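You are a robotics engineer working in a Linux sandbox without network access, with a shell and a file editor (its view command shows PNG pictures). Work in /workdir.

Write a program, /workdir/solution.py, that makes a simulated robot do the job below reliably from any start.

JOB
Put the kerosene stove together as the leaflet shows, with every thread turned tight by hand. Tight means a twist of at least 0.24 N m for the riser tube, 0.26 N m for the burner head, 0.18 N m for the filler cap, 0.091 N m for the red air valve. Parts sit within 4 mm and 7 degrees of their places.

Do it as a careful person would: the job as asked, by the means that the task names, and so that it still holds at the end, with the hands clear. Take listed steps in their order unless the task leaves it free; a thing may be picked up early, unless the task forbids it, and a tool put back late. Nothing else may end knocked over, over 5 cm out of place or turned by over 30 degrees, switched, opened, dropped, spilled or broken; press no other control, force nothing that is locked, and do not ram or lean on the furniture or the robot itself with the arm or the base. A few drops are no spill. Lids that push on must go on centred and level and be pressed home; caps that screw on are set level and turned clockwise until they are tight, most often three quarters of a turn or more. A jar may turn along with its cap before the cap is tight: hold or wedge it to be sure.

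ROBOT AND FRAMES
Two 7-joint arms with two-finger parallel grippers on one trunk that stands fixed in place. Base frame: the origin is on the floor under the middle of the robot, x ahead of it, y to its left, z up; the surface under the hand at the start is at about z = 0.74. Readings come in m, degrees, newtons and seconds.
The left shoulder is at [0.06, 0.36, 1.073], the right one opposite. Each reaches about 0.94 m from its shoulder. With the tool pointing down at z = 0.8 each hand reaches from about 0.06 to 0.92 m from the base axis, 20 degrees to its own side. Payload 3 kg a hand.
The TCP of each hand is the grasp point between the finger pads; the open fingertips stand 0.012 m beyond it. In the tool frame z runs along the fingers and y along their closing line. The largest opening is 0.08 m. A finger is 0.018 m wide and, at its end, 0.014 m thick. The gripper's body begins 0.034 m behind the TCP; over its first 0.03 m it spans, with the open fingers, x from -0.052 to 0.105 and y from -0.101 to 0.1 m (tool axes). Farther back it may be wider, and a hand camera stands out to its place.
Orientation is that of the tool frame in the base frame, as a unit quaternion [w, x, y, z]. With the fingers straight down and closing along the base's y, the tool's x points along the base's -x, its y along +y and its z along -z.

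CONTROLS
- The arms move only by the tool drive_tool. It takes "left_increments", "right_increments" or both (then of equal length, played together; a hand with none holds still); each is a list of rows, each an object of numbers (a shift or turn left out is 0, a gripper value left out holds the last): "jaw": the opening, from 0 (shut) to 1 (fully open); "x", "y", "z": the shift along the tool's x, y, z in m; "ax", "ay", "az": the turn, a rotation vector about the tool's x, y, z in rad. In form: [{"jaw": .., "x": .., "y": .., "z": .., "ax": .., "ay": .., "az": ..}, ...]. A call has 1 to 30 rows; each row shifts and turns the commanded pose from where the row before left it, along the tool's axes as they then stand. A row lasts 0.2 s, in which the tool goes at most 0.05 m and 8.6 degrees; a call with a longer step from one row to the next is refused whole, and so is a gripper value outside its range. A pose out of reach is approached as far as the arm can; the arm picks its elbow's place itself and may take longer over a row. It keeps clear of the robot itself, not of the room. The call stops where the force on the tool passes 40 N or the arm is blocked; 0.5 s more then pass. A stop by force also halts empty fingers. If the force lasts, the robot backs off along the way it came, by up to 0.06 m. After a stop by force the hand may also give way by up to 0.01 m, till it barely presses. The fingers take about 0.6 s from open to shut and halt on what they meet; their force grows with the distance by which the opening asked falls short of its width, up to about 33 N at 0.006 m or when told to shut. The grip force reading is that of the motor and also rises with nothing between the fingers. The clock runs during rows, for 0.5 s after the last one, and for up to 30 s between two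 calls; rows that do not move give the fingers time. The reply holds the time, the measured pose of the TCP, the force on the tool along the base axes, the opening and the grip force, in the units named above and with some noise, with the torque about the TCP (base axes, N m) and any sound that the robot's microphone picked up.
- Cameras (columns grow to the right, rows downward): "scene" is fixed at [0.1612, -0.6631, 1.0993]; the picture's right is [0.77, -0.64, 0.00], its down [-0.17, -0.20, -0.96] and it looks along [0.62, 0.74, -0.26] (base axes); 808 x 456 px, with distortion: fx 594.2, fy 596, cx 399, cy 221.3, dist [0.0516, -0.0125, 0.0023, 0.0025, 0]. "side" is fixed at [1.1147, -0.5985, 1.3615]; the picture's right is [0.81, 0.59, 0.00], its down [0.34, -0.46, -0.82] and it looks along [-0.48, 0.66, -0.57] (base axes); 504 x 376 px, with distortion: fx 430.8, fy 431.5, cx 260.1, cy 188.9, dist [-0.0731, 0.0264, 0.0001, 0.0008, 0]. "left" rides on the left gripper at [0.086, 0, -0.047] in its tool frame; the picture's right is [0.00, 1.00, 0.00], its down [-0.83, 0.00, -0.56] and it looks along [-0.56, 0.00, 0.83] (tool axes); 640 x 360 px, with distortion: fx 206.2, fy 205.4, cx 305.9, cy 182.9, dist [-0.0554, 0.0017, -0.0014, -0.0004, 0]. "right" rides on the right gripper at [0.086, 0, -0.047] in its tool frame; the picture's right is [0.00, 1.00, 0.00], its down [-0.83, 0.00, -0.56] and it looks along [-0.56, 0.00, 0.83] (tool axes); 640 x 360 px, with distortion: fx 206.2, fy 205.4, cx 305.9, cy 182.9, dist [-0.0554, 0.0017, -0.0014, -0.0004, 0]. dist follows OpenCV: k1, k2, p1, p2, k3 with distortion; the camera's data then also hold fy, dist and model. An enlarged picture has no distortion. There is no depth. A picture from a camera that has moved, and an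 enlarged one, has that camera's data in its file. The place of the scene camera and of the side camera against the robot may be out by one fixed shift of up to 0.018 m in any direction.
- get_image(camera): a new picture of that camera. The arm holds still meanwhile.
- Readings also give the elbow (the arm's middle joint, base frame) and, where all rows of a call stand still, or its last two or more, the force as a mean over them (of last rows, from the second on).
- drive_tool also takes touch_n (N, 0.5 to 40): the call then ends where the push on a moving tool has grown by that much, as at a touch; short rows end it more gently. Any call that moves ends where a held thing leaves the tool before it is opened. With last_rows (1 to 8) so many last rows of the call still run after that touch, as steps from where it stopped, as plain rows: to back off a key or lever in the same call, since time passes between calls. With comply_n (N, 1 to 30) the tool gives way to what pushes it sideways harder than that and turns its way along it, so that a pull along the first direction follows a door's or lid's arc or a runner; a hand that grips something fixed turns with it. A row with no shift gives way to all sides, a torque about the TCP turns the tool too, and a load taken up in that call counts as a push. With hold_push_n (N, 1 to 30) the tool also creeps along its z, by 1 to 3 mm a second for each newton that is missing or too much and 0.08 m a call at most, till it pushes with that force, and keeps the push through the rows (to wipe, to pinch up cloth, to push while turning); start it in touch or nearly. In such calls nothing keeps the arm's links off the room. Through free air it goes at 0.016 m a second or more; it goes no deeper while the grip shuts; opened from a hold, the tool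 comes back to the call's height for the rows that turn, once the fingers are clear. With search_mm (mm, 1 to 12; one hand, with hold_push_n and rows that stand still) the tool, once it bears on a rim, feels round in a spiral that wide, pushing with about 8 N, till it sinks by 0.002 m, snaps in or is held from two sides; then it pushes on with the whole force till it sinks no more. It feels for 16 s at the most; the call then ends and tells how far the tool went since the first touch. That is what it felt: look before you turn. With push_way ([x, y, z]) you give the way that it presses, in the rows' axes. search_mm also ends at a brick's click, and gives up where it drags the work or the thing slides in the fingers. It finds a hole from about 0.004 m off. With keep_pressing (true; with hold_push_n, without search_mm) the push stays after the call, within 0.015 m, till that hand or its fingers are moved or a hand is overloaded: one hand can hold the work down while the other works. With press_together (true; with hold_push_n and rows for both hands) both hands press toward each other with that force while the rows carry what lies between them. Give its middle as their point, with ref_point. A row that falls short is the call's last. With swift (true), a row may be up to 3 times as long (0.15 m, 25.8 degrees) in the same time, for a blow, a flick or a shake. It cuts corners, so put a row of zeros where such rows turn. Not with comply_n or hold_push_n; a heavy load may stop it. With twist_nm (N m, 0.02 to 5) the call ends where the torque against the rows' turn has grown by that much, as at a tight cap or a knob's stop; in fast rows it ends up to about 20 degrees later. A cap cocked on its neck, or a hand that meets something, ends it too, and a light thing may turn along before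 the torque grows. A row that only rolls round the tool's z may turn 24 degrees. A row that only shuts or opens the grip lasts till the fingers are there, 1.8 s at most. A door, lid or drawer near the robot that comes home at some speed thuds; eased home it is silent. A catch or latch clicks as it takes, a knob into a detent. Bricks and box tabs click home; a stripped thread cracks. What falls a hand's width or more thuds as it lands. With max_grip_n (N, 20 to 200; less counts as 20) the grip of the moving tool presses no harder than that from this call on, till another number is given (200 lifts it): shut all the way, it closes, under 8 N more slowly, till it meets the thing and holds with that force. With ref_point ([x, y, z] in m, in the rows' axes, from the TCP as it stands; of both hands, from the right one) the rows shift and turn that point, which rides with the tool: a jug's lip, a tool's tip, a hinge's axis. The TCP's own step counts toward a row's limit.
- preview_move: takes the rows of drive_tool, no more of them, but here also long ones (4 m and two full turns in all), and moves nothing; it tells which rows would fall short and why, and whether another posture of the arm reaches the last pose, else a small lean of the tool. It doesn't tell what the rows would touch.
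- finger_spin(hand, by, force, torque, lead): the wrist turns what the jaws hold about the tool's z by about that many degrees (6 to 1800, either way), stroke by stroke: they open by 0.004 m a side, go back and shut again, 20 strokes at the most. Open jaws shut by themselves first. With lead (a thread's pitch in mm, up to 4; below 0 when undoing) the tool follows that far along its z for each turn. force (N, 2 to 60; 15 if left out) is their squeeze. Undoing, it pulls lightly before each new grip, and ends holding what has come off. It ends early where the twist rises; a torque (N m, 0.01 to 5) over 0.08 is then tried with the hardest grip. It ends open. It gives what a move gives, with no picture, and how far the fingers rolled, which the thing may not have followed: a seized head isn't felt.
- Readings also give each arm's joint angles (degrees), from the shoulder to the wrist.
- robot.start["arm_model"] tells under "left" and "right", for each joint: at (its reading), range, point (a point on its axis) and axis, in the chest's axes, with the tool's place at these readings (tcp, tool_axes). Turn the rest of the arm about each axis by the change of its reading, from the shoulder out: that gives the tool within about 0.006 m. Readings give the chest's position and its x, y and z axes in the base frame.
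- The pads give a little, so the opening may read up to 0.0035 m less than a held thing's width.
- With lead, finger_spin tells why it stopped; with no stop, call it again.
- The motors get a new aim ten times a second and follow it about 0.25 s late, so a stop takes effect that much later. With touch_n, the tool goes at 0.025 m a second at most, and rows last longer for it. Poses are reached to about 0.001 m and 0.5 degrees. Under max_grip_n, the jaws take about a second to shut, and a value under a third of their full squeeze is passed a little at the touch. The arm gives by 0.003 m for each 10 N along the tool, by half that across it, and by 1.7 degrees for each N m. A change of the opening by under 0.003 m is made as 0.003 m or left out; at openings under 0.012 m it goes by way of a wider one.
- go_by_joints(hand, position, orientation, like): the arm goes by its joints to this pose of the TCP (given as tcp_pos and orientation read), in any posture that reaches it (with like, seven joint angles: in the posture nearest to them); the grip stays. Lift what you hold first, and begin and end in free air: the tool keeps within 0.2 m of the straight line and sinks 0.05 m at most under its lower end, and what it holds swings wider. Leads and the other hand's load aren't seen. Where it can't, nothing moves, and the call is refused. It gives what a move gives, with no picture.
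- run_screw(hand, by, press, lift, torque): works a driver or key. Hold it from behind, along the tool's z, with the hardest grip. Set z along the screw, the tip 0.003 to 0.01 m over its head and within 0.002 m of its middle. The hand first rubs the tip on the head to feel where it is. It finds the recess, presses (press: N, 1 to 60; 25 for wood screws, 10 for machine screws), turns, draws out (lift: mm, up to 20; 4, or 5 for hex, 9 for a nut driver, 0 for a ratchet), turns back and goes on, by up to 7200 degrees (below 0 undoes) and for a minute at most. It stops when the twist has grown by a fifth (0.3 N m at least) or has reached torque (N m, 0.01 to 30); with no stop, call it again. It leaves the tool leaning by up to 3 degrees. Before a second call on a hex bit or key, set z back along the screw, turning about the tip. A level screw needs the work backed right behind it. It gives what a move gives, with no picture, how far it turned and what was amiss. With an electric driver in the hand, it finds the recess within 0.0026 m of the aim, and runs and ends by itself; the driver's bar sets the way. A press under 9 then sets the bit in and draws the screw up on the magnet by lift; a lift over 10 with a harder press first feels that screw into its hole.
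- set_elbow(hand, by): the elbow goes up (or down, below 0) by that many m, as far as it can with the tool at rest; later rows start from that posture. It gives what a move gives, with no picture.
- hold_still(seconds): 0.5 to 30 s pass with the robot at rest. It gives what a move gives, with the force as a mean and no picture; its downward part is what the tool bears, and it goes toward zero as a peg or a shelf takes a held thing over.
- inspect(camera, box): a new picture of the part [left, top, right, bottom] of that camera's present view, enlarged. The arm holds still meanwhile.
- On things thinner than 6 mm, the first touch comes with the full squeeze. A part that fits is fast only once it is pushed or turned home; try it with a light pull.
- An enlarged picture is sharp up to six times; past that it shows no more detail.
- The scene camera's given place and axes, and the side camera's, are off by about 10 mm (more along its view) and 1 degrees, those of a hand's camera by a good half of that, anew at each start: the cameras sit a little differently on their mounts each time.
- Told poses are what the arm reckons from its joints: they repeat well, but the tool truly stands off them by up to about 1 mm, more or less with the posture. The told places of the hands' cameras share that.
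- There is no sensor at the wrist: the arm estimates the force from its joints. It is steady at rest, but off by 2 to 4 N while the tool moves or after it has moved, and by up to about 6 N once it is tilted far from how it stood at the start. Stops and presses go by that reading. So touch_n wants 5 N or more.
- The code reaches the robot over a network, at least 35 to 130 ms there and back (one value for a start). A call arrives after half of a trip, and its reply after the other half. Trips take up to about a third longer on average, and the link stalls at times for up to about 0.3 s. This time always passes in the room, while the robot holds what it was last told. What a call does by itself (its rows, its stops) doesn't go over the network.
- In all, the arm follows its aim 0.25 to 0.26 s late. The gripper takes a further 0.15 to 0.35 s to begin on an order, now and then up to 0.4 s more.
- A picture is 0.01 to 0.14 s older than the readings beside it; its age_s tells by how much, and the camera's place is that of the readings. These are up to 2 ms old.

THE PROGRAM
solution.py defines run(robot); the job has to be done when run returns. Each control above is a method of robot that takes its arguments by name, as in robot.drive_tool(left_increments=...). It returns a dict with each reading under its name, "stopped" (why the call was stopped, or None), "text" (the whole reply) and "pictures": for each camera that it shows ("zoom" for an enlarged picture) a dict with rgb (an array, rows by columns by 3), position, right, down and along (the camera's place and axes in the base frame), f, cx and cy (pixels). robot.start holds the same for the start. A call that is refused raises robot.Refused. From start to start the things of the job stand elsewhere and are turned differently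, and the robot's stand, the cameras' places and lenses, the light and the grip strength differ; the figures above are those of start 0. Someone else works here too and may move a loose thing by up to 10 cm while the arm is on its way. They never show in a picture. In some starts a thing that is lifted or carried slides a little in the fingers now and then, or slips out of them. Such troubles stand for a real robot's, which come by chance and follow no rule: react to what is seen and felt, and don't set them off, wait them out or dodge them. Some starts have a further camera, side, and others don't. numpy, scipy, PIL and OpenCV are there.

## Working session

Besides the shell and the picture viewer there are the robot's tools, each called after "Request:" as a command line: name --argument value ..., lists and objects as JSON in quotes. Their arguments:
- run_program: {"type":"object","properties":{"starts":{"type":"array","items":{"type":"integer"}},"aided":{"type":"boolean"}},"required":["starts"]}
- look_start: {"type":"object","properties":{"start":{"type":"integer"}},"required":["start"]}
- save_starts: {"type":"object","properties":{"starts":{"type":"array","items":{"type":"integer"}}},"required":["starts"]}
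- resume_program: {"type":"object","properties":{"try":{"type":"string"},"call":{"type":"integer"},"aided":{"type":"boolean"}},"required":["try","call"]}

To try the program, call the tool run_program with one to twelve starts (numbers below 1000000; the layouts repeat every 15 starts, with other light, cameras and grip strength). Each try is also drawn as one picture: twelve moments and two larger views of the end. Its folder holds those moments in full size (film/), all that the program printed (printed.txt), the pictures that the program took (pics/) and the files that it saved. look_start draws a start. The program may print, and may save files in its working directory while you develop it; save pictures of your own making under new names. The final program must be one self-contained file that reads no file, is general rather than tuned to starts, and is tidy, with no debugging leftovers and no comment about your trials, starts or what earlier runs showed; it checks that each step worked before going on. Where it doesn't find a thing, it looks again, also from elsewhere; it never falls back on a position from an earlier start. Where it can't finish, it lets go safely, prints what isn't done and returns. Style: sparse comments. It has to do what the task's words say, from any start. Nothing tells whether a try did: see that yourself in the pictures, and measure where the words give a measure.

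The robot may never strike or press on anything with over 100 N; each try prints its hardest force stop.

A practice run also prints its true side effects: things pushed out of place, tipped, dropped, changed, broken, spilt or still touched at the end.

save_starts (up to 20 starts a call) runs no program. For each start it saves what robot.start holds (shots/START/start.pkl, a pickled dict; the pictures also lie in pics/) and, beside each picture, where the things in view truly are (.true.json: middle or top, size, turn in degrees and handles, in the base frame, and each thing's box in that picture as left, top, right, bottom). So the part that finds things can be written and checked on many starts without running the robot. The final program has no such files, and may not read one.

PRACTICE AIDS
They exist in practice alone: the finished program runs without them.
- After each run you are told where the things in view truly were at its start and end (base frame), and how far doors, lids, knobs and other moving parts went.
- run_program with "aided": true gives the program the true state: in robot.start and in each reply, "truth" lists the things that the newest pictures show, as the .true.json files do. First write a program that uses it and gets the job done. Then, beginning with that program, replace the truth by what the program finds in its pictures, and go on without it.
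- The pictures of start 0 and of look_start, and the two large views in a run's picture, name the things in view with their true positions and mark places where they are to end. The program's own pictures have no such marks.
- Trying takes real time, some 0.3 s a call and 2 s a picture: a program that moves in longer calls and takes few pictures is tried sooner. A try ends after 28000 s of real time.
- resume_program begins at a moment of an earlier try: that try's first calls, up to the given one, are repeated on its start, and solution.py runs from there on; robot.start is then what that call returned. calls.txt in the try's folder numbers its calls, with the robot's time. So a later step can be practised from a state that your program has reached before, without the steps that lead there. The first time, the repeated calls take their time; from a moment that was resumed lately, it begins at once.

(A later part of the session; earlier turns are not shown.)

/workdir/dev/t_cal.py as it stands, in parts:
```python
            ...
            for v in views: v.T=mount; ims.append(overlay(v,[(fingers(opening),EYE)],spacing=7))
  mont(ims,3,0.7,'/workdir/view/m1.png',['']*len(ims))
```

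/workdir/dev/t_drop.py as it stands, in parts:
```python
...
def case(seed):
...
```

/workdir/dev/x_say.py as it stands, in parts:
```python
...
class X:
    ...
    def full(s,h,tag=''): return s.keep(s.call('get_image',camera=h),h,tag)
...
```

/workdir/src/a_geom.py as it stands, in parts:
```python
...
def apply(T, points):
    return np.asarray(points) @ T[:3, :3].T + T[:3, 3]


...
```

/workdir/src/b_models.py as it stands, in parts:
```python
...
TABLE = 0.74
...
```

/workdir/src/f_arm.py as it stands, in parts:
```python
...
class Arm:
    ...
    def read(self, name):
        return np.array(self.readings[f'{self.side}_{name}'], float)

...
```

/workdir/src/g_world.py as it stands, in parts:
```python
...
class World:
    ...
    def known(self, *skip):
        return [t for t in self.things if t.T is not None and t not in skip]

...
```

```bash
cd /workdir; cat > /tmp/d.py <<'E'
import sys; args=sys.argv[1:]; sys.argv=['x']
exec(open('/workdir/dev/t_drop.py').read())
ims=[]
for seed in map(int,args):
    job,step,text=case(seed); w=job.world
    im=np.full((500,260,3),255,'uint8')
    for t in w.known():
        P=apply(t.T,t.model.cloud); P=P[P[:,2].argsort()]
        for p in P: cv2.circle(im,(int((p[0]-.53)*500),int((.45-p[1])*500)),1,(0,0,255) if t is step.part else (int(max(0,200-(p[2]-TABLE)*1200)),)*3,-1)
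    cv2.line(im,(10,0),(10,500),(0,150,0)); cv2.putText(im,str(seed),(20,20),0,.6,(255,0,0),2); ims.append(im)
cv2.imwrite('/workdir/view/m1.png',np.vstack([np.hstack(ims[k:k+5]) for k in range(0,len(ims),5)]))
E
python3 /tmp/d.py 116 136 154 93 140 47 20 156 19 119
```

```text
(no output)
```

```bash
cd /workdir; ls; wc -l src/*.py
```

```text
bak
dev
pics
runs
shots
solution.py
src
start0
tools
view
   284 src/a_geom.py
    97 src/b_models.py
   353 src/c_vision.py
    99 src/e_kin.py
   159 src/f_arm.py
   277 src/g_world.py
   237 src/h_plan.py
   388 src/i_cell.py
   241 src/j_order.py
   282 src/k_job.py
  2417 total
```

View /workdir/view/m1.png

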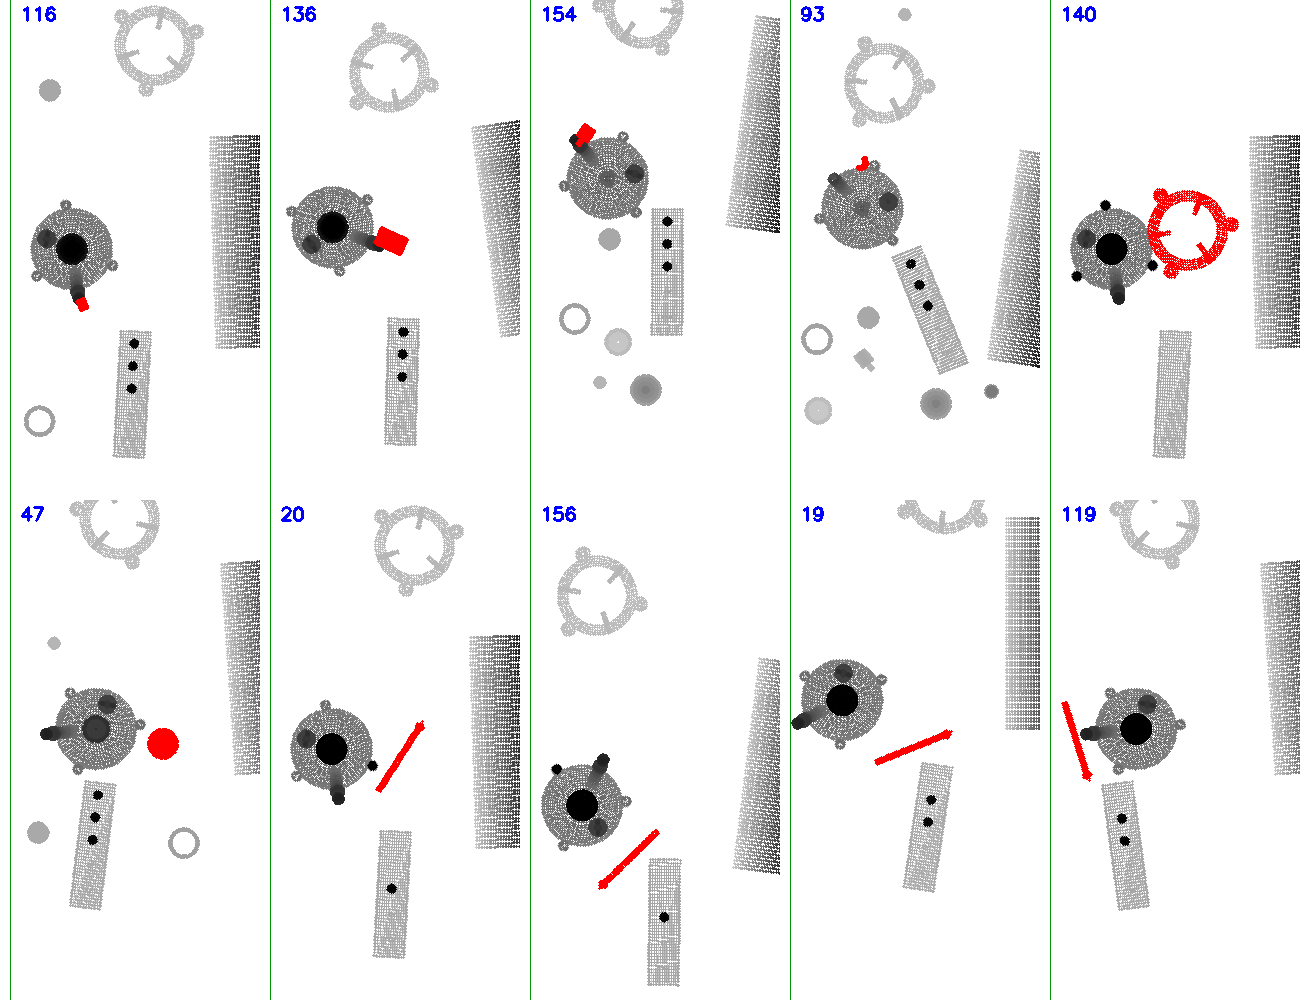

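```bash
cd /workdir; cat src/h_plan.py src/j_order.py
```

```text
# ---------------------------------------------------------------- choosing grasps and ways

TURNS = np.arange(24) * 15 * DEG
PAD_MIDDLE, PAD_HALF = 3.2 * MM, 7.8 * MM
STAND_OFF = 0.07
BERTHS = np.array([1, 2.5, 4.5, 9, 16, 26]) * MM
HAND = ((slice(0, 6), 4 * MM, 0), (slice(6, 11), 10 * MM, 2), (slice(11, 13), 14 * MM, 3))  # boxes, spacing of points, berth
MARGINS = np.concatenate([[BERTHS[berth]] * (boxes.stop - boxes.start) for boxes, _, berth in HAND])

Grasp = collections.namedtuple('Grasp', 'cost G width pitch kind')
Transfer = collections.namedtuple('Transfer', 'cost arm grasp source goal pick place', defaults=[None] * 6)
NO_TRANSFER = Transfer(np.inf)


def ajar(width):
    return min(width + 12 * MM, FULL_OPENING)


def backing(T):
    """The way in which the open hand comes to a pose and leaves it."""
    return unit(EZ - T[..., :3, 2])


def over_table(tools, opening):
    """How far the hand is above the table, beyond its margins."""
    boxes, up = hand_boxes(opening), tools[..., 2, :3]
    lowest = up @ boxes.mean(2).T - np.abs(up) @ np.ptp(boxes, axis=2).T / 2
    return tools[..., 2, 3] - TABLE + (lowest - MARGINS).min(-1)


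@functools.lru_cache(32)
def hand_points(opening):
    return [np.concatenate([block('grey', *box).cloud(step) for box in hand_boxes(opening)[boxes] / MM]) for boxes, step, _ in HAND]


class Relief:
    """Height maps of the table with what is on it, widened by each of the berths."""
    CELL, CORNER, SHAPE = 2 * MM, (0.3, -0.9), (500, 900)

    def __init__(self, cloud):
        heights = np.full(self.SHAPE, TABLE, np.float32)
        np.maximum.at(heights.reshape(-1), self.cells(*cloud.T[:2]), cloud[:, 2].astype(np.float32))
        heights = cv2.morphologyEx(heights, cv2.MORPH_CLOSE, np.ones((7, 7), np.uint8))
        self.maps = [cv2.dilate(heights, disc(round(b / self.CELL))).ravel() + np.float32(b) for b in BERTHS]

    def cells(self, x, y):
        i, j = (np.clip(((v - c) / self.CELL).astype(np.int32), 0, n - 1) for v, c, n in zip((x, y), self.CORNER, self.SHAPE))
        return i * self.SHAPE[1] + j

    def gaps(self, poses, points, berths):
        """For each berth and pose, the least height of the points over the map."""
        x, y, z = np.float32(poses[:, :3]).transpose(1, 0, 2) @ np.float32(np.c_[points, np.ones(len(points))].T)
        cells = self.cells(x, y)
        return np.array([(z - self.maps[b][cells]).min(1) for b in berths])

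    def hand_gap(self, tools, opening, berth=0):
        return np.min([self.gaps(tools, points, [max(least, berth)])[0]
                       for points, (*_, least) in zip(hand_points(round(opening, 3)), HAND)], 0)

    def crowding(self, tools, opening):
        """A cost for how near the hand is to things; infinite where it touches."""
        cost = np.zeros(len(tools))
        for points, (*_, least) in zip(hand_points(round(opening, 3)), HAND):
            gaps = self.gaps(tools, points, range(least, least + 3))
            cost += np.where(gaps[0] < 0, np.inf, [0.3, 0.12] @ np.clip(-gaps[1:] / (3 * MM), 0, 1))
        return cost

    def forearm_gap(self, points, berth=4):
        return (points[..., 2] - self.maps[berth][self.cells(points[..., 0], points[..., 1])]).min(-1)


@functools.lru_cache(None)
def grasps(model, grips):
    """Ways to hold a thing, best first. G is the tool's pose in the thing's frame."""
    out = []
    for rank, (low, high, width, *place) in enumerate(grips):
        frame = spin(place[0] * DEG) @ pose([place[1] * MM, place[2] * MM, 0]) if place else EYE
        cloud = apply(inv(frame), model.cloud)
        boxes = hand_boxes(width * MM + 1.6 * MM) + np.r_[[0.5 * MM] * 6, MARGINS[6:]][:, None, None] * [-1, 1]
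        line = np.linspace(low, high, int(high - low) * 2) * MM
        most = {TANK: 10, BLOCK: 30, PAN_RING: 40}.get(model, 180)
        for pitch, e, h in itertools.product(np.arange(-most, most + 1, 10) * DEG, np.array([0, 3, -3, 5, -5, 7, -7, 8.6, -8.6]) * MM,
                                             np.arange(high + 8, max(low - 4, high - 32), -1.5) * MM):
            if e and not 25 * DEG < abs(pitch) < 155 * DEG:
                continue
            G = pose([e, 0, h], aimed(0, pitch))
            reach = np.abs((line[:, None] * EZ - G[:3, 3]) @ G[:3, :3]).max(1)
            length = (reach < PAD_HALF).sum() * 0.5
            G = G @ lift(-PAD_MIDDLE)
            if length < min(4, 0.7 * (high - low)):
                continue
            x, y, z = apply(inv(G), cloud).T
            if not any(((x > x0) & (x < x1) & (y > y0) & (y < y1) & (z > z0) & (z < z1)).any() for (x0, x1), (y0, y1), (z0, z1) in boxes):
                by_wings = model is VALVE and rank  # only upright fingers get down to the wings of the lying valve
                lean = 2.5 * abs(abs(pitch) - 85 * DEG) + 4 * (pitch > 0) if by_wings else abs(pitch)
                _, aside, ahead = apply(inv(G @ MOUNT), -0.04 * EZ)
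                unseen = abs(aside) > 0.88 * ahead or model is LEG and pitch < -50 * DEG  # the seat, by the hand's camera
                cost = (4 / length + 0.5 * (reach.min() / PAD_HALF) ** 2 + lean + 25 * abs(e) + 0.3 * rank * (not place)
                        + 3 * abs(h - high * MM) + 3 * unseen + 0.5 * norm(frame[:2, 3]) / (width * MM))
                out += [Grasp(cost, frame @ spin(a) @ G, width * MM, pitch, (rank, a, pitch)) for a in (0, np.pi)[:1 + bool(place)]]
    return sorted(out, key=lambda g: g.cost)


class Site:
    """Poses of a thing, to be taken from or put at. `way`: the direction in which it leaves them;
    `lean`: how far the hand may lean there."""

    def __init__(self, poses, relief, way=EZ, costs=0.0, lean=63 * DEG):
        self.poses, self.relief, self.way, self.lean = np.array(poses), relief, way, lean
        self.costs = costs + np.zeros(len(poses))
        self.rated = {}

    def off_table(self, some):
        """For each grasp and pose, whether the hand points down and clears the table."""
        tools, widths = self.poses @ np.array([g.G for g in some])[:, None], np.array([g.width for g in some])
        out = tools[..., 2, 2] < -np.cos(self.lean)
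        for width in set(widths):
            out[widths == width] &= over_table(tools[widths == width], ajar(width)) > 0.7 * MM
        return out

    def rate(self, arm, some):
        """For each grasp and pose, the cost of the arm's holding the thing there, and its posture."""
        new = [g for g in some if (arm, id(g)) not in self.rated]
        if new:
            tools = self.poses @ np.array([g.G for g in new])[:, None]
            costs = np.where(self.off_table(new) & arm.chain.may_reach(tools), self.costs, np.inf)
            for g, T, cost in zip(new, tools, costs):
                k = np.flatnonzero(np.isfinite(cost))
                cost[k] += self.relief.crowding(T[k], ajar(g.width))
                for ways in (backing(T), np.tile(self.way, (len(T), 1)))[:1 + (self.way[2] < 0.99)]:
                    for back in (0.025, STAND_OFF):
                        k = np.flatnonzero(np.isfinite(cost))
                        cost[k[self.relief.hand_gap(shifted(T[k], back * ways[k]), ajar(g.width)) < 0]] = np.inf
            q, free = np.zeros((*costs.shape, 7)), np.isfinite(costs)
            if free.any():
                q[free], ok = arm.chain.solve(tools[free])
                q_off, off = arm.chain.follow(shifted(tools[free], 0.04 * self.way), q[free], 8)
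                forearm = np.concatenate([arm.chain.forearm(q[free]), arm.chain.forearm(q_off)], 1)
                ok &= off & (self.relief.forearm_gap(forearm) > 0)
                close = self.relief.forearm_gap(forearm, 5) < 0
                costs[free] += np.where(ok, 0.5 * arm.chain.strain(q[free]) + 0.6 * close, np.inf)
            self.rated.update({(arm, id(g)): rating for g, rating in zip(new, zip(costs, q))})
        return [np.array(column) for column in zip(*(self.rated[arm, id(g)] for g in some))]


def spun(thing, aside=np.zeros(3)):
    """The poses in which a thing looks just as it does."""
    T = shifted(thing.T, aside + EZ * max(thing.sunk, 0))
    if thing.model.folds:
        return [T]
    return [T @ spin(heading(T[2, :2]) * (abs(T[2, 2]) < 0.95) + a) for a in TURNS]


def shortlist(thing, *sites):
    """Of each kind of grasp that clears the table at the sites, the best one and the shallowest one."""
    kinds, some = collections.defaultdict(list), grasps(thing.model, thing.grips)
    for site in sites:
        some = list(itertools.compress(some, site.off_table(some).any(1))) if some else []
    for g in some:
        kinds[g.kind].append(g)
    depth = lambda g: g.G[:3, 3] @ g.G[:3, 2] + 4 * MM * g.cost
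    return list({id(g): g for kind in kinds.values() for g in (kind[0], min(kind, key=depth))}.values())


def transfers(arms, thing, source, goal=None):
    """For each of the source's poses, the cheapest way to take the thing from there to the goal; NO_TRANSFER if none."""
    best, listed = [NO_TRANSFER] * len(source.poses), shortlist(thing, source, goal or source)
    for arm in arms if listed else ():
        some = list(itertools.compress(listed, np.isfinite(source.rate(arm, listed)[0]).any(1)))
        if some:
            (picks, q_pick), (places, q_place) = source.rate(arm, some), (goal or source).rate(arm, some)
            costs = picks + ([g.cost for g in some] + places.min(1) + thing.doubts(arm, some))[:, None]
            for i, k in enumerate(costs.argmin(0)):
                j = places[k].argmin()
                if costs[k, i] < best[i].cost:
                    best[i] = Transfer(costs[k, i], arm, some[k], source.poses[i], (goal or source).poses[j], q_pick[k, i], q_place[k, j])
    return best


def cheapest(options):
    """The option of the least cost, or None."""
    return min((o for o in options if o and np.isfinite(o.cost)), key=lambda o: o.cost, default=None)


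def room_for(transfer):
    """Points that the hand and the forearm pass in taking a thing."""
    T = transfer.source @ transfer.grasp.G
    points = np.concatenate([apply(T, np.concatenate(hand_points(ajar(transfer.grasp.width)))),
                             transfer.arm.chain.forearm(transfer.pick[None])[0]])
    return underside(np.concatenate([points + backing(T) * back for back in (0, 0.025, STAND_OFF)]))


def underside(points):
    points = points[points[:, 2].argsort()]
    return points[np.unique(np.round(points[:, :2] / (7 * MM)), axis=0, return_index=True)[1]]


def resting(thing, rest, spot, tilt=0.0):
    """Poses in which the thing stands at the spot, or from which it drops into that rest; in pairs that look alike."""
    poses = [rot(EX * tilt) @ rest[:3, :3] @ rot(EZ * (a + (not thing.model.folds) * np.pi / 2)) for a in (0, np.pi)]
    poses = [pose(-R @ thing.model.centre * [1, 1, 0] - EZ * (thing.model.cloud @ R[2]).min(), R) for R in poses]
    return [pose(spot) @ spin(a) @ T for a in TURNS for T in poses]


def way_gaps(arm, a, b, relief, load, berth):
    """The least gap at each point of the way from posture a to b. `load`: points of what the hand holds."""
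    count = int(np.abs((b - a) * [1, 1, 1, 1, 0.5, 0.5, 0.25]).max() / (0.6 * DEG)) + 2
    q = np.linspace(a, b, count)
    tools = arm.chain.forward(q)[0]
    return np.min([relief.hand_gap(tools, arm.opening, berth), relief.gaps(tools, load, [berth])[0],
                   relief.forearm_gap(arm.chain.forearm(q))], 0)


def raised(arm, q, level, relief, load):
    """A posture about over q at that level, with a free way between them; q itself if there is none."""
    T = arm.chain.forward(q[None])[0][0]
    inward = unit((arm.chain.shoulder - T[:3, 3]) * [1, 1, 0])
    asides = [inward * d for d in (0, 0.02, 0.05, 0.09)] + [bearing(a) * 0.04 for a in TURNS[::3]]
    goals = np.array([shifted(T, EZ * (level - T[2, 3]) + aside) for aside in asides])
    found, ok = arm.chain.follow(goals, np.tile(q, (len(goals), 1)))
    for top in found[ok]:
        gaps = way_gaps(arm, q, top, relief, load, 0)
        if gaps.min() > min(gaps[0] - 2 * MM, 0):
            return top
    return q


def route(arm, q, relief, load):
    """Postures that lead to q: up, across and down, no higher than need be."""
    level = arm.chain.forward(np.array([arm.q, q]))[0][:, 2, 3].max()
    for berth, rise in itertools.product((4, 2), (0, 0.025, 0.05, 0.08, 0.12, 0.17, 0.23, 0.3)):
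        a, b = (raised(arm, end, level + rise, relief, load) for end in (arm.q, q))
        if way_gaps(arm, a, b, relief, load, berth).min() > 0:
            return [a, b, q]
    raise Mishap('there is no free way for the arm')


# ---------------------------------------------------------------- making room

# seat: the part's pose on the tank; depth: how far it goes on or in; travel: how much of that a thread takes;
# twist: the torque that the thread has to stand: more than counts as tight, less than turns the tank along
Step = collections.namedtuple('Step', 'part seat depth travel twist', defaults=[0.0, 0.0])


def leaflet_steps(w):
    return [
        Step(w.strainer, NECK @ lift(-14 * MM), 14 * MM),
        Step(w.filler_cap, NECK @ lift(-11.2 * MM), 20 * MM, 4.6 * MM, 0.26),
        Step(w.valve, NECK @ lift(12.8 * MM), 8 * MM, 2.8 * MM, 0.2),
        Step(w.plunger, PUMP @ lift(-32 * MM), 32 * MM),
        Step(w.riser, BOSS, 11 * MM, 4.9 * MM, 0.28),
        Step(w.cup, BOSS @ lift(26.2 * MM), 15 * MM),
        Step(w.burner, BOSS @ lift(29.1 * MM), 12 * MM, 3.8 * MM, 0.3),
        Step(w.inner_cap, BOSS @ lift(79.1 * MM), 10 * MM),
        Step(w.outer_cap, BOSS @ lift(73.1 * MM), 21 * MM),
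        Step(w.guard, BOSS @ lift(62.1 * MM), 38 * MM),
        *(Step(leg, socket @ lift(-28 * MM), 28 * MM) for leg, socket in zip(w.legs, SOCKETS)),
        Step(w.ring, lift(201.5 * MM), 9 * MM),
    ]


def levelled(T):
    return pose([*T[:2, 3], TABLE]) @ spin(heading(T[:3, 0]))


class Workshop(Cell):
    """Brings parts within reach, and moves aside what is in the hand's way."""

    def __init__(self, robot):
        super().__init__(robot)
        self.steps = {step.part: step for step in leaflet_steps(self.world)}
        self.block_home = None
        self.fetched = collections.Counter()  # how often each part was to be fetched from behind the tank

    def seat(self, step):
        if self.world.tank.T is None:
            raise Mishap('the tank has moved')
        return self.world.tank.T @ step.seat

    def seat_site(self, step, relief):
        seat = self.seat(step) @ lift(step.travel)
        return Site([seat @ spin(a) for a in TURNS[::8 if step.part is self.world.ring else 1]], relief, seat[:3, 2], lean=95 * DEG)

    def foreseen(self, part, *skip):
        """The relief as it will be when the part's turn comes."""
        earlier = list(itertools.takewhile(lambda t: t is not part, self.steps))
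        stove = [apply(self.seat(self.steps[t]), t.model.cloud) for t in earlier]
        return Relief(np.concatenate([self.world.cloud(part, *earlier, *skip), *stove]))

    def pick(self, part, relief, goal=None, aside=np.zeros(3)):
        return cheapest(transfers(self.arms.values(), part, Site(spun(part, aside), relief), goal))

    def shut_in(self, part, *ignored):
        """Whether the stove will keep the hands from the part, should either stand a little off its measured place."""
        relief = self.foreseen(part, *ignored)
        asides = [np.zeros(3)] if part.base else [bearing(a * DEG) * 0.012 for a in (0, 120, 240)]
        return not all(self.pick(part, relief, aside=aside) for aside in asides)

    def spots(self, thing, room, count=12):
        """Free places on the table, the handiest first."""
        world, radius = self.world, thing.model.radius
        cloud = np.r_[world.cloud(thing), room[room[:, 2] < TABLE + 2 * radius + 0.03], self.block_way()]
        points = grid([0.2, 0.6, 0], 0.015) + [0.72, 0, TABLE]
        gap, tall_gap = (cKDTree(c[:, :2]).query(points[:, :2])[0] for c in (cloud, cloud[cloud[:, 2] > TABLE + 0.05]))
        inset = world.inset(points) - radius
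        far = np.sort([np.maximum(norm(points[:, :2] - a.chain.shoulder[:2]) - 0.73, 0) for a in self.arms.values()], 0)
        cost = (3 * np.maximum(0.05 + radius - gap, 0) + 1.5 * np.maximum(0.14 - tall_gap, 0) + 3 * np.maximum(0.05 - inset, 0)
                + 3 * far[0] + 0.25 * np.minimum(far[1], 0.15) + 0.15 * norm(points - thing.middle))
        cost[(gap < radius + 0.012) | (inset < 0.015)] = np.inf
        for _ in range(count):
            if np.isfinite(cost.min()):
                yield points[cost.argmin()]
                cost[norm(points - points[cost.argmin()]) < 0.06] = np.inf

    def relay(self, part, room=np.zeros((0, 3))):
        """Puts the part elsewhere on the table, as well placed for its step as can be."""
        arms, now, later = self.arms.values(), Relief(self.world.cloud(part)), self.foreseen(part)
        source, seat = Site(spun(part), now), self.seat_site(self.steps[part], later)
        options = []
        for spot, rest in itertools.product(self.spots(part, room), part.rests):
            tipping = part.model.tipping if rest[2, 2] > 0.99 else 45 * DEG
            if rest[2, 2] < min(part.T[2, 2], 0) - 0.3 or tipping < 5 * DEG:
                continue
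            onward = np.array([t.cost for t in transfers(arms, part, Site(resting(part, rest, spot), later), seat)])
            alike = len(onward) if rest[2, 2] > 0.99 and not part.model.folds else 2
            onward = np.minimum(onward.reshape(-1, alike).min(1).repeat(alike), 12 - 2 * rest[2, 2])
            tilts = [t for t in np.array([0, 10, -10, 20, -20]) * DEG
                     if not t or abs(t) < tipping / 2 and abs(rest[2, 2] - part.T[2, 2]) > 0.2]
            goal = Site([T for t in tilts for T in resting(part, rest, spot, t)], now,
                        costs=np.concatenate([onward + 3 * abs(t) for t in tilts]))
            options.append(cheapest(transfers(arms, part, source, goal)))
            if sum(bool(o) and o.cost < 9 for o in options) >= 3:
                break
        transfer = cheapest(options)
        if not transfer:
            raise Mishap(f'there is no place to put the {part.name}')
        self.pick_up(part, transfer)
        self.set_down(transfer.goal, transfer.place)

    def put_away(self):
        """Lays what the hand holds on the table."""
        part, grasp = self.held, self.grasp._replace(G=inv(self.grip))
        relief, spots = Relief(self.world.cloud(part)), list(self.spots(part, np.zeros((0, 3)), 6))
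        for drop, tilt in itertools.product(np.array([0, 5, 15, 30]) * MM, np.array([0, 10, -10, 20, -20, 35, -35]) * DEG):
            rests = [r for r in part.rests if r[2, 2] < 0.99 or part.model.tipping > max(2 * abs(tilt), 5 * DEG)]
            poses = [T for spot in spots for rest in rests for T in resting(part, rest, spot + EZ * drop, tilt)]
            if poses:
                costs, q = Site(poses, relief, costs=np.array([1 - T[2, 2] for T in poses])).rate(self.arm, [grasp])
                if np.isfinite(costs.min()):
                    return self.set_down(poses[costs.argmin()], q[0, costs.argmin()])
        raise Mishap(f'there is no place to put the {part.name}')

    def make_way(self, part, room=np.zeros((0, 3)), depth=0):
        """Moves aside whatever keeps the hands from the part, and keeps it out of `room` too."""
        world = self.world
        if self.pick(part, Relief(world.cloud(part))):
            return
        small = sorted((t for t in world.known(part) if t in self.steps and not t.base), key=lambda t: -norm(t.middle - part.middle))
        big = [world.block] + [world.tank] * (not world.guard.fitted and (world.handle is world.burner or not world.cup.fitted))
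        blockers = [t for t in big + small if t in world.known(part, part.base) and norm(t.middle - part.middle) < 0.45]
        pick = lambda ignored: self.pick(part, Relief(world.cloud(part, *world.group(*ignored))))
        transfer = depth < 2 and pick(blockers)
        if not transfer:
            world.forget(part)
            raise Mishap(f'the {part.name} cannot be reached')
        for thing in list(blockers):
            harder = pick([t for t in blockers if t is not thing])
            if harder:
                transfer = harder
                blockers.remove(thing)
        dbg('make way', part.name, [t.name for t in blockers])  #D
        room = np.r_[room, room_for(transfer)]
        for thing in reversed(blockers):
            if thing in big:
                self.shift(thing, room, part)
            else:
                self.make_way(thing, room, depth + 1)
                self.relay(thing, room)

    def unfit(self, poses):
        """How far each of the tank's poses is from one in which it stands firm with its threads and sockets in reach."""
        points = np.array([T[:3, 3] for T in (BOSS, NECK, PUMP @ lift(0.03), *SOCKETS)])
        points = points @ poses[:, :3, :3].transpose(0, 2, 1) + poses[:, None, :3, 3]
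        far = np.min([norm(points[..., :2] - a.chain.shoulder[:2]) for a in self.arms.values()], 0)
        beyond = far - [0.775, 0.775, 0.81, 0.85, 0.85, 0.85]
        return np.maximum(beyond.max(1), (0.012 - self.world.inset(points[:, 3:])).max(1))

    def block_way(self):
        """Points on the table that the block passes on its way home."""
        if self.block_home is None or self.world.block.T is None:
            return np.zeros((0, 3))
        foot = BLOCK.cloud[BLOCK.cloud[:, 2] < MM]
        return underside(np.concatenate([apply(T, foot) for T in between(self.world.block.T, self.block_home, 8)]))

    def shift(self, thing, room=np.zeros((0, 3)), spare=None, home=None):
        """Drags the tank or the block out of `room`, or home. Parts in its way are moved first, except the one to spare."""
        world, group, start = self.world, self.world.group(thing), levelled(thing.T)
        around, reach, turns = (start, 0.3, (0, -15, 15, -35, 35)) if home is None else (home, 0.016, (0, -8, 8))
        handle = world.handle if thing is world.tank else None
        turns = turns[:1] if handle else turns  # a turn might undo its thread
        goals = np.concatenate([shifted([around @ spin(a * DEG)] * len(shifts), shifts)
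                                for shifts in [grid([0.7 * reach, reach, 0], min(reach, 0.015))] for a in turns])
        costs = norm((goals - around)[:, :3, 3]) + 0.06 * norm((goals - around)[:, :3, 0])
        if thing is world.tank:
            costs += 0.6 * np.abs(goals[:, 1, 3]) + 1.5 * np.maximum(0.15 - world.inset(goals[:, :3, 3]), 0)
            costs[self.unfit(goals) > -0.01] = np.inf
            room = np.r_[room, self.block_way()]
        else:
            costs += 4 * np.maximum(0.02 - np.min([world.inset(goals @ [x, 0, 0, 1]) for x in (-0.1, 0.1)], 0), 0)
        shape = Relief(np.concatenate([apply(start @ inv(thing.T) @ t.T, t.model.cloud) for t in group]))

        def hits(poses, points, berth):
            points = np.maximum(points, [-np.inf, -np.inf, TABLE + BERTHS[berth] + MM])
            return shape.gaps(start @ inv(poses), points, [berth])[0] < 0 if len(points) else np.zeros(len(poses), bool)

        loose = [t for t in world.known(spare) if t in self.steps and not t.base]
        fixed, feet = underside(world.cloud(*group, *loose)), [underside(apply(t.T, t.model.cloud)) for t in loose]
        usable = np.flatnonzero(np.isfinite(costs))
        usable = usable[~hits(goals[usable], np.r_[room, fixed], 4 if home is None else 2)]
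        options = []
        for k in usable[costs[usable].argsort()][:900:1 + len(usable) // 900]:
            way = between(start, goals[k], int(norm(apply(goals[k] - start, thing.model.corners)).max() / 0.01) + 1)
            if not hits(way[1:], fixed, 2).any():
                met = [t for t, foot in zip(loose, feet) if hits(way[1:], foot, 2).any() or hits(way[-1:], foot, 4).any()]
                options.append((costs[k] + 0.2 * len(met), k, way, met))
        for _, k, way, met in sorted(options, key=lambda o: o[:2])[:120:3]:
            relief = Relief(world.cloud(*group, *met))
            source = Site([thing.T], Relief(world.cloud(thing, handle, *met)))
            transfer = cheapest(transfers(self.arms.values(), thing, source, Site(way[-1:], relief)))
            if transfer and relief.hand_gap(way @ transfer.grasp.G, transfer.grasp.width + 2 * MM).min() > -MM:
                break
        else:
            raise Mishap(f'the {thing.name} cannot be moved aside')
        dbg('shift', thing.name, start[:2, 3] / MM, way[-1][:2, 3] / MM, round(heading((inv(start) @ way[-1])[:3, 0]) / DEG), [t.name for t in met])  #D
        swept = underside(np.concatenate([apply(T, thing.model.cloud) for T in way]))
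        for part in met:
            self.make_way(part, np.r_[room, swept], 1)
            self.relay(part, np.r_[room, swept])
        if thing is world.block and self.block_home is None:
            self.block_home = start
        self.drag(thing, transfer)

    def return_block(self):
        block = self.world.block
        if self.block_home is not None:
            self.survey([block])
            astray = inv(self.block_home) @ block.T
            if norm(astray[:2, 3]) > 0.035 or abs(heading(astray[:3, 0])) > 20 * DEG:
                self.shift(block, home=self.block_home)

    def study_tank(self):
        tank = self.world.tank
        self.survey([tank])
        self.look_at(apply(tank.T, [T[:3, 3] for T in (NECK, PUMP, BOSS)]), tank)
        self.look_again(tank)
        T, edges = best_third(self.portrait(tank), TANK, tank.T, [2 * MM] * 3 + [0.02] * 3, self.world.solids(tank))
        dbg('study', round(edges, 2), round(heading((inv(tank.T) @ T)[:3, 0]) / DEG), T[:3, 3] / MM, round(np.arccos(T[2, 2]) / DEG, 1))  #D
        tank.T = T

    def prepare(self):
        """While the tank is still bare: stands it within reach, and fetches the parts that the stove would shut in."""
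        world = self.world
        self.study_tank()
        for _ in range(14):
            self.survey([world.tank])
            loose = [t for t in world.known() if t in self.steps]
            part = next((t for t in loose if self.fetched[t] < 3 and self.shut_in(t, world.block, *loose)), None)
            if self.unfit(world.tank.T[None])[0] > 0 or not world.tank.T[2, 2] > np.cos(2.5 * DEG):
                self.shift(world.tank)
            elif part:
                self.fetched[part] += 1
                self.make_way(part)
                self.relay(part)
                self.return_block()
            else:
                return
```

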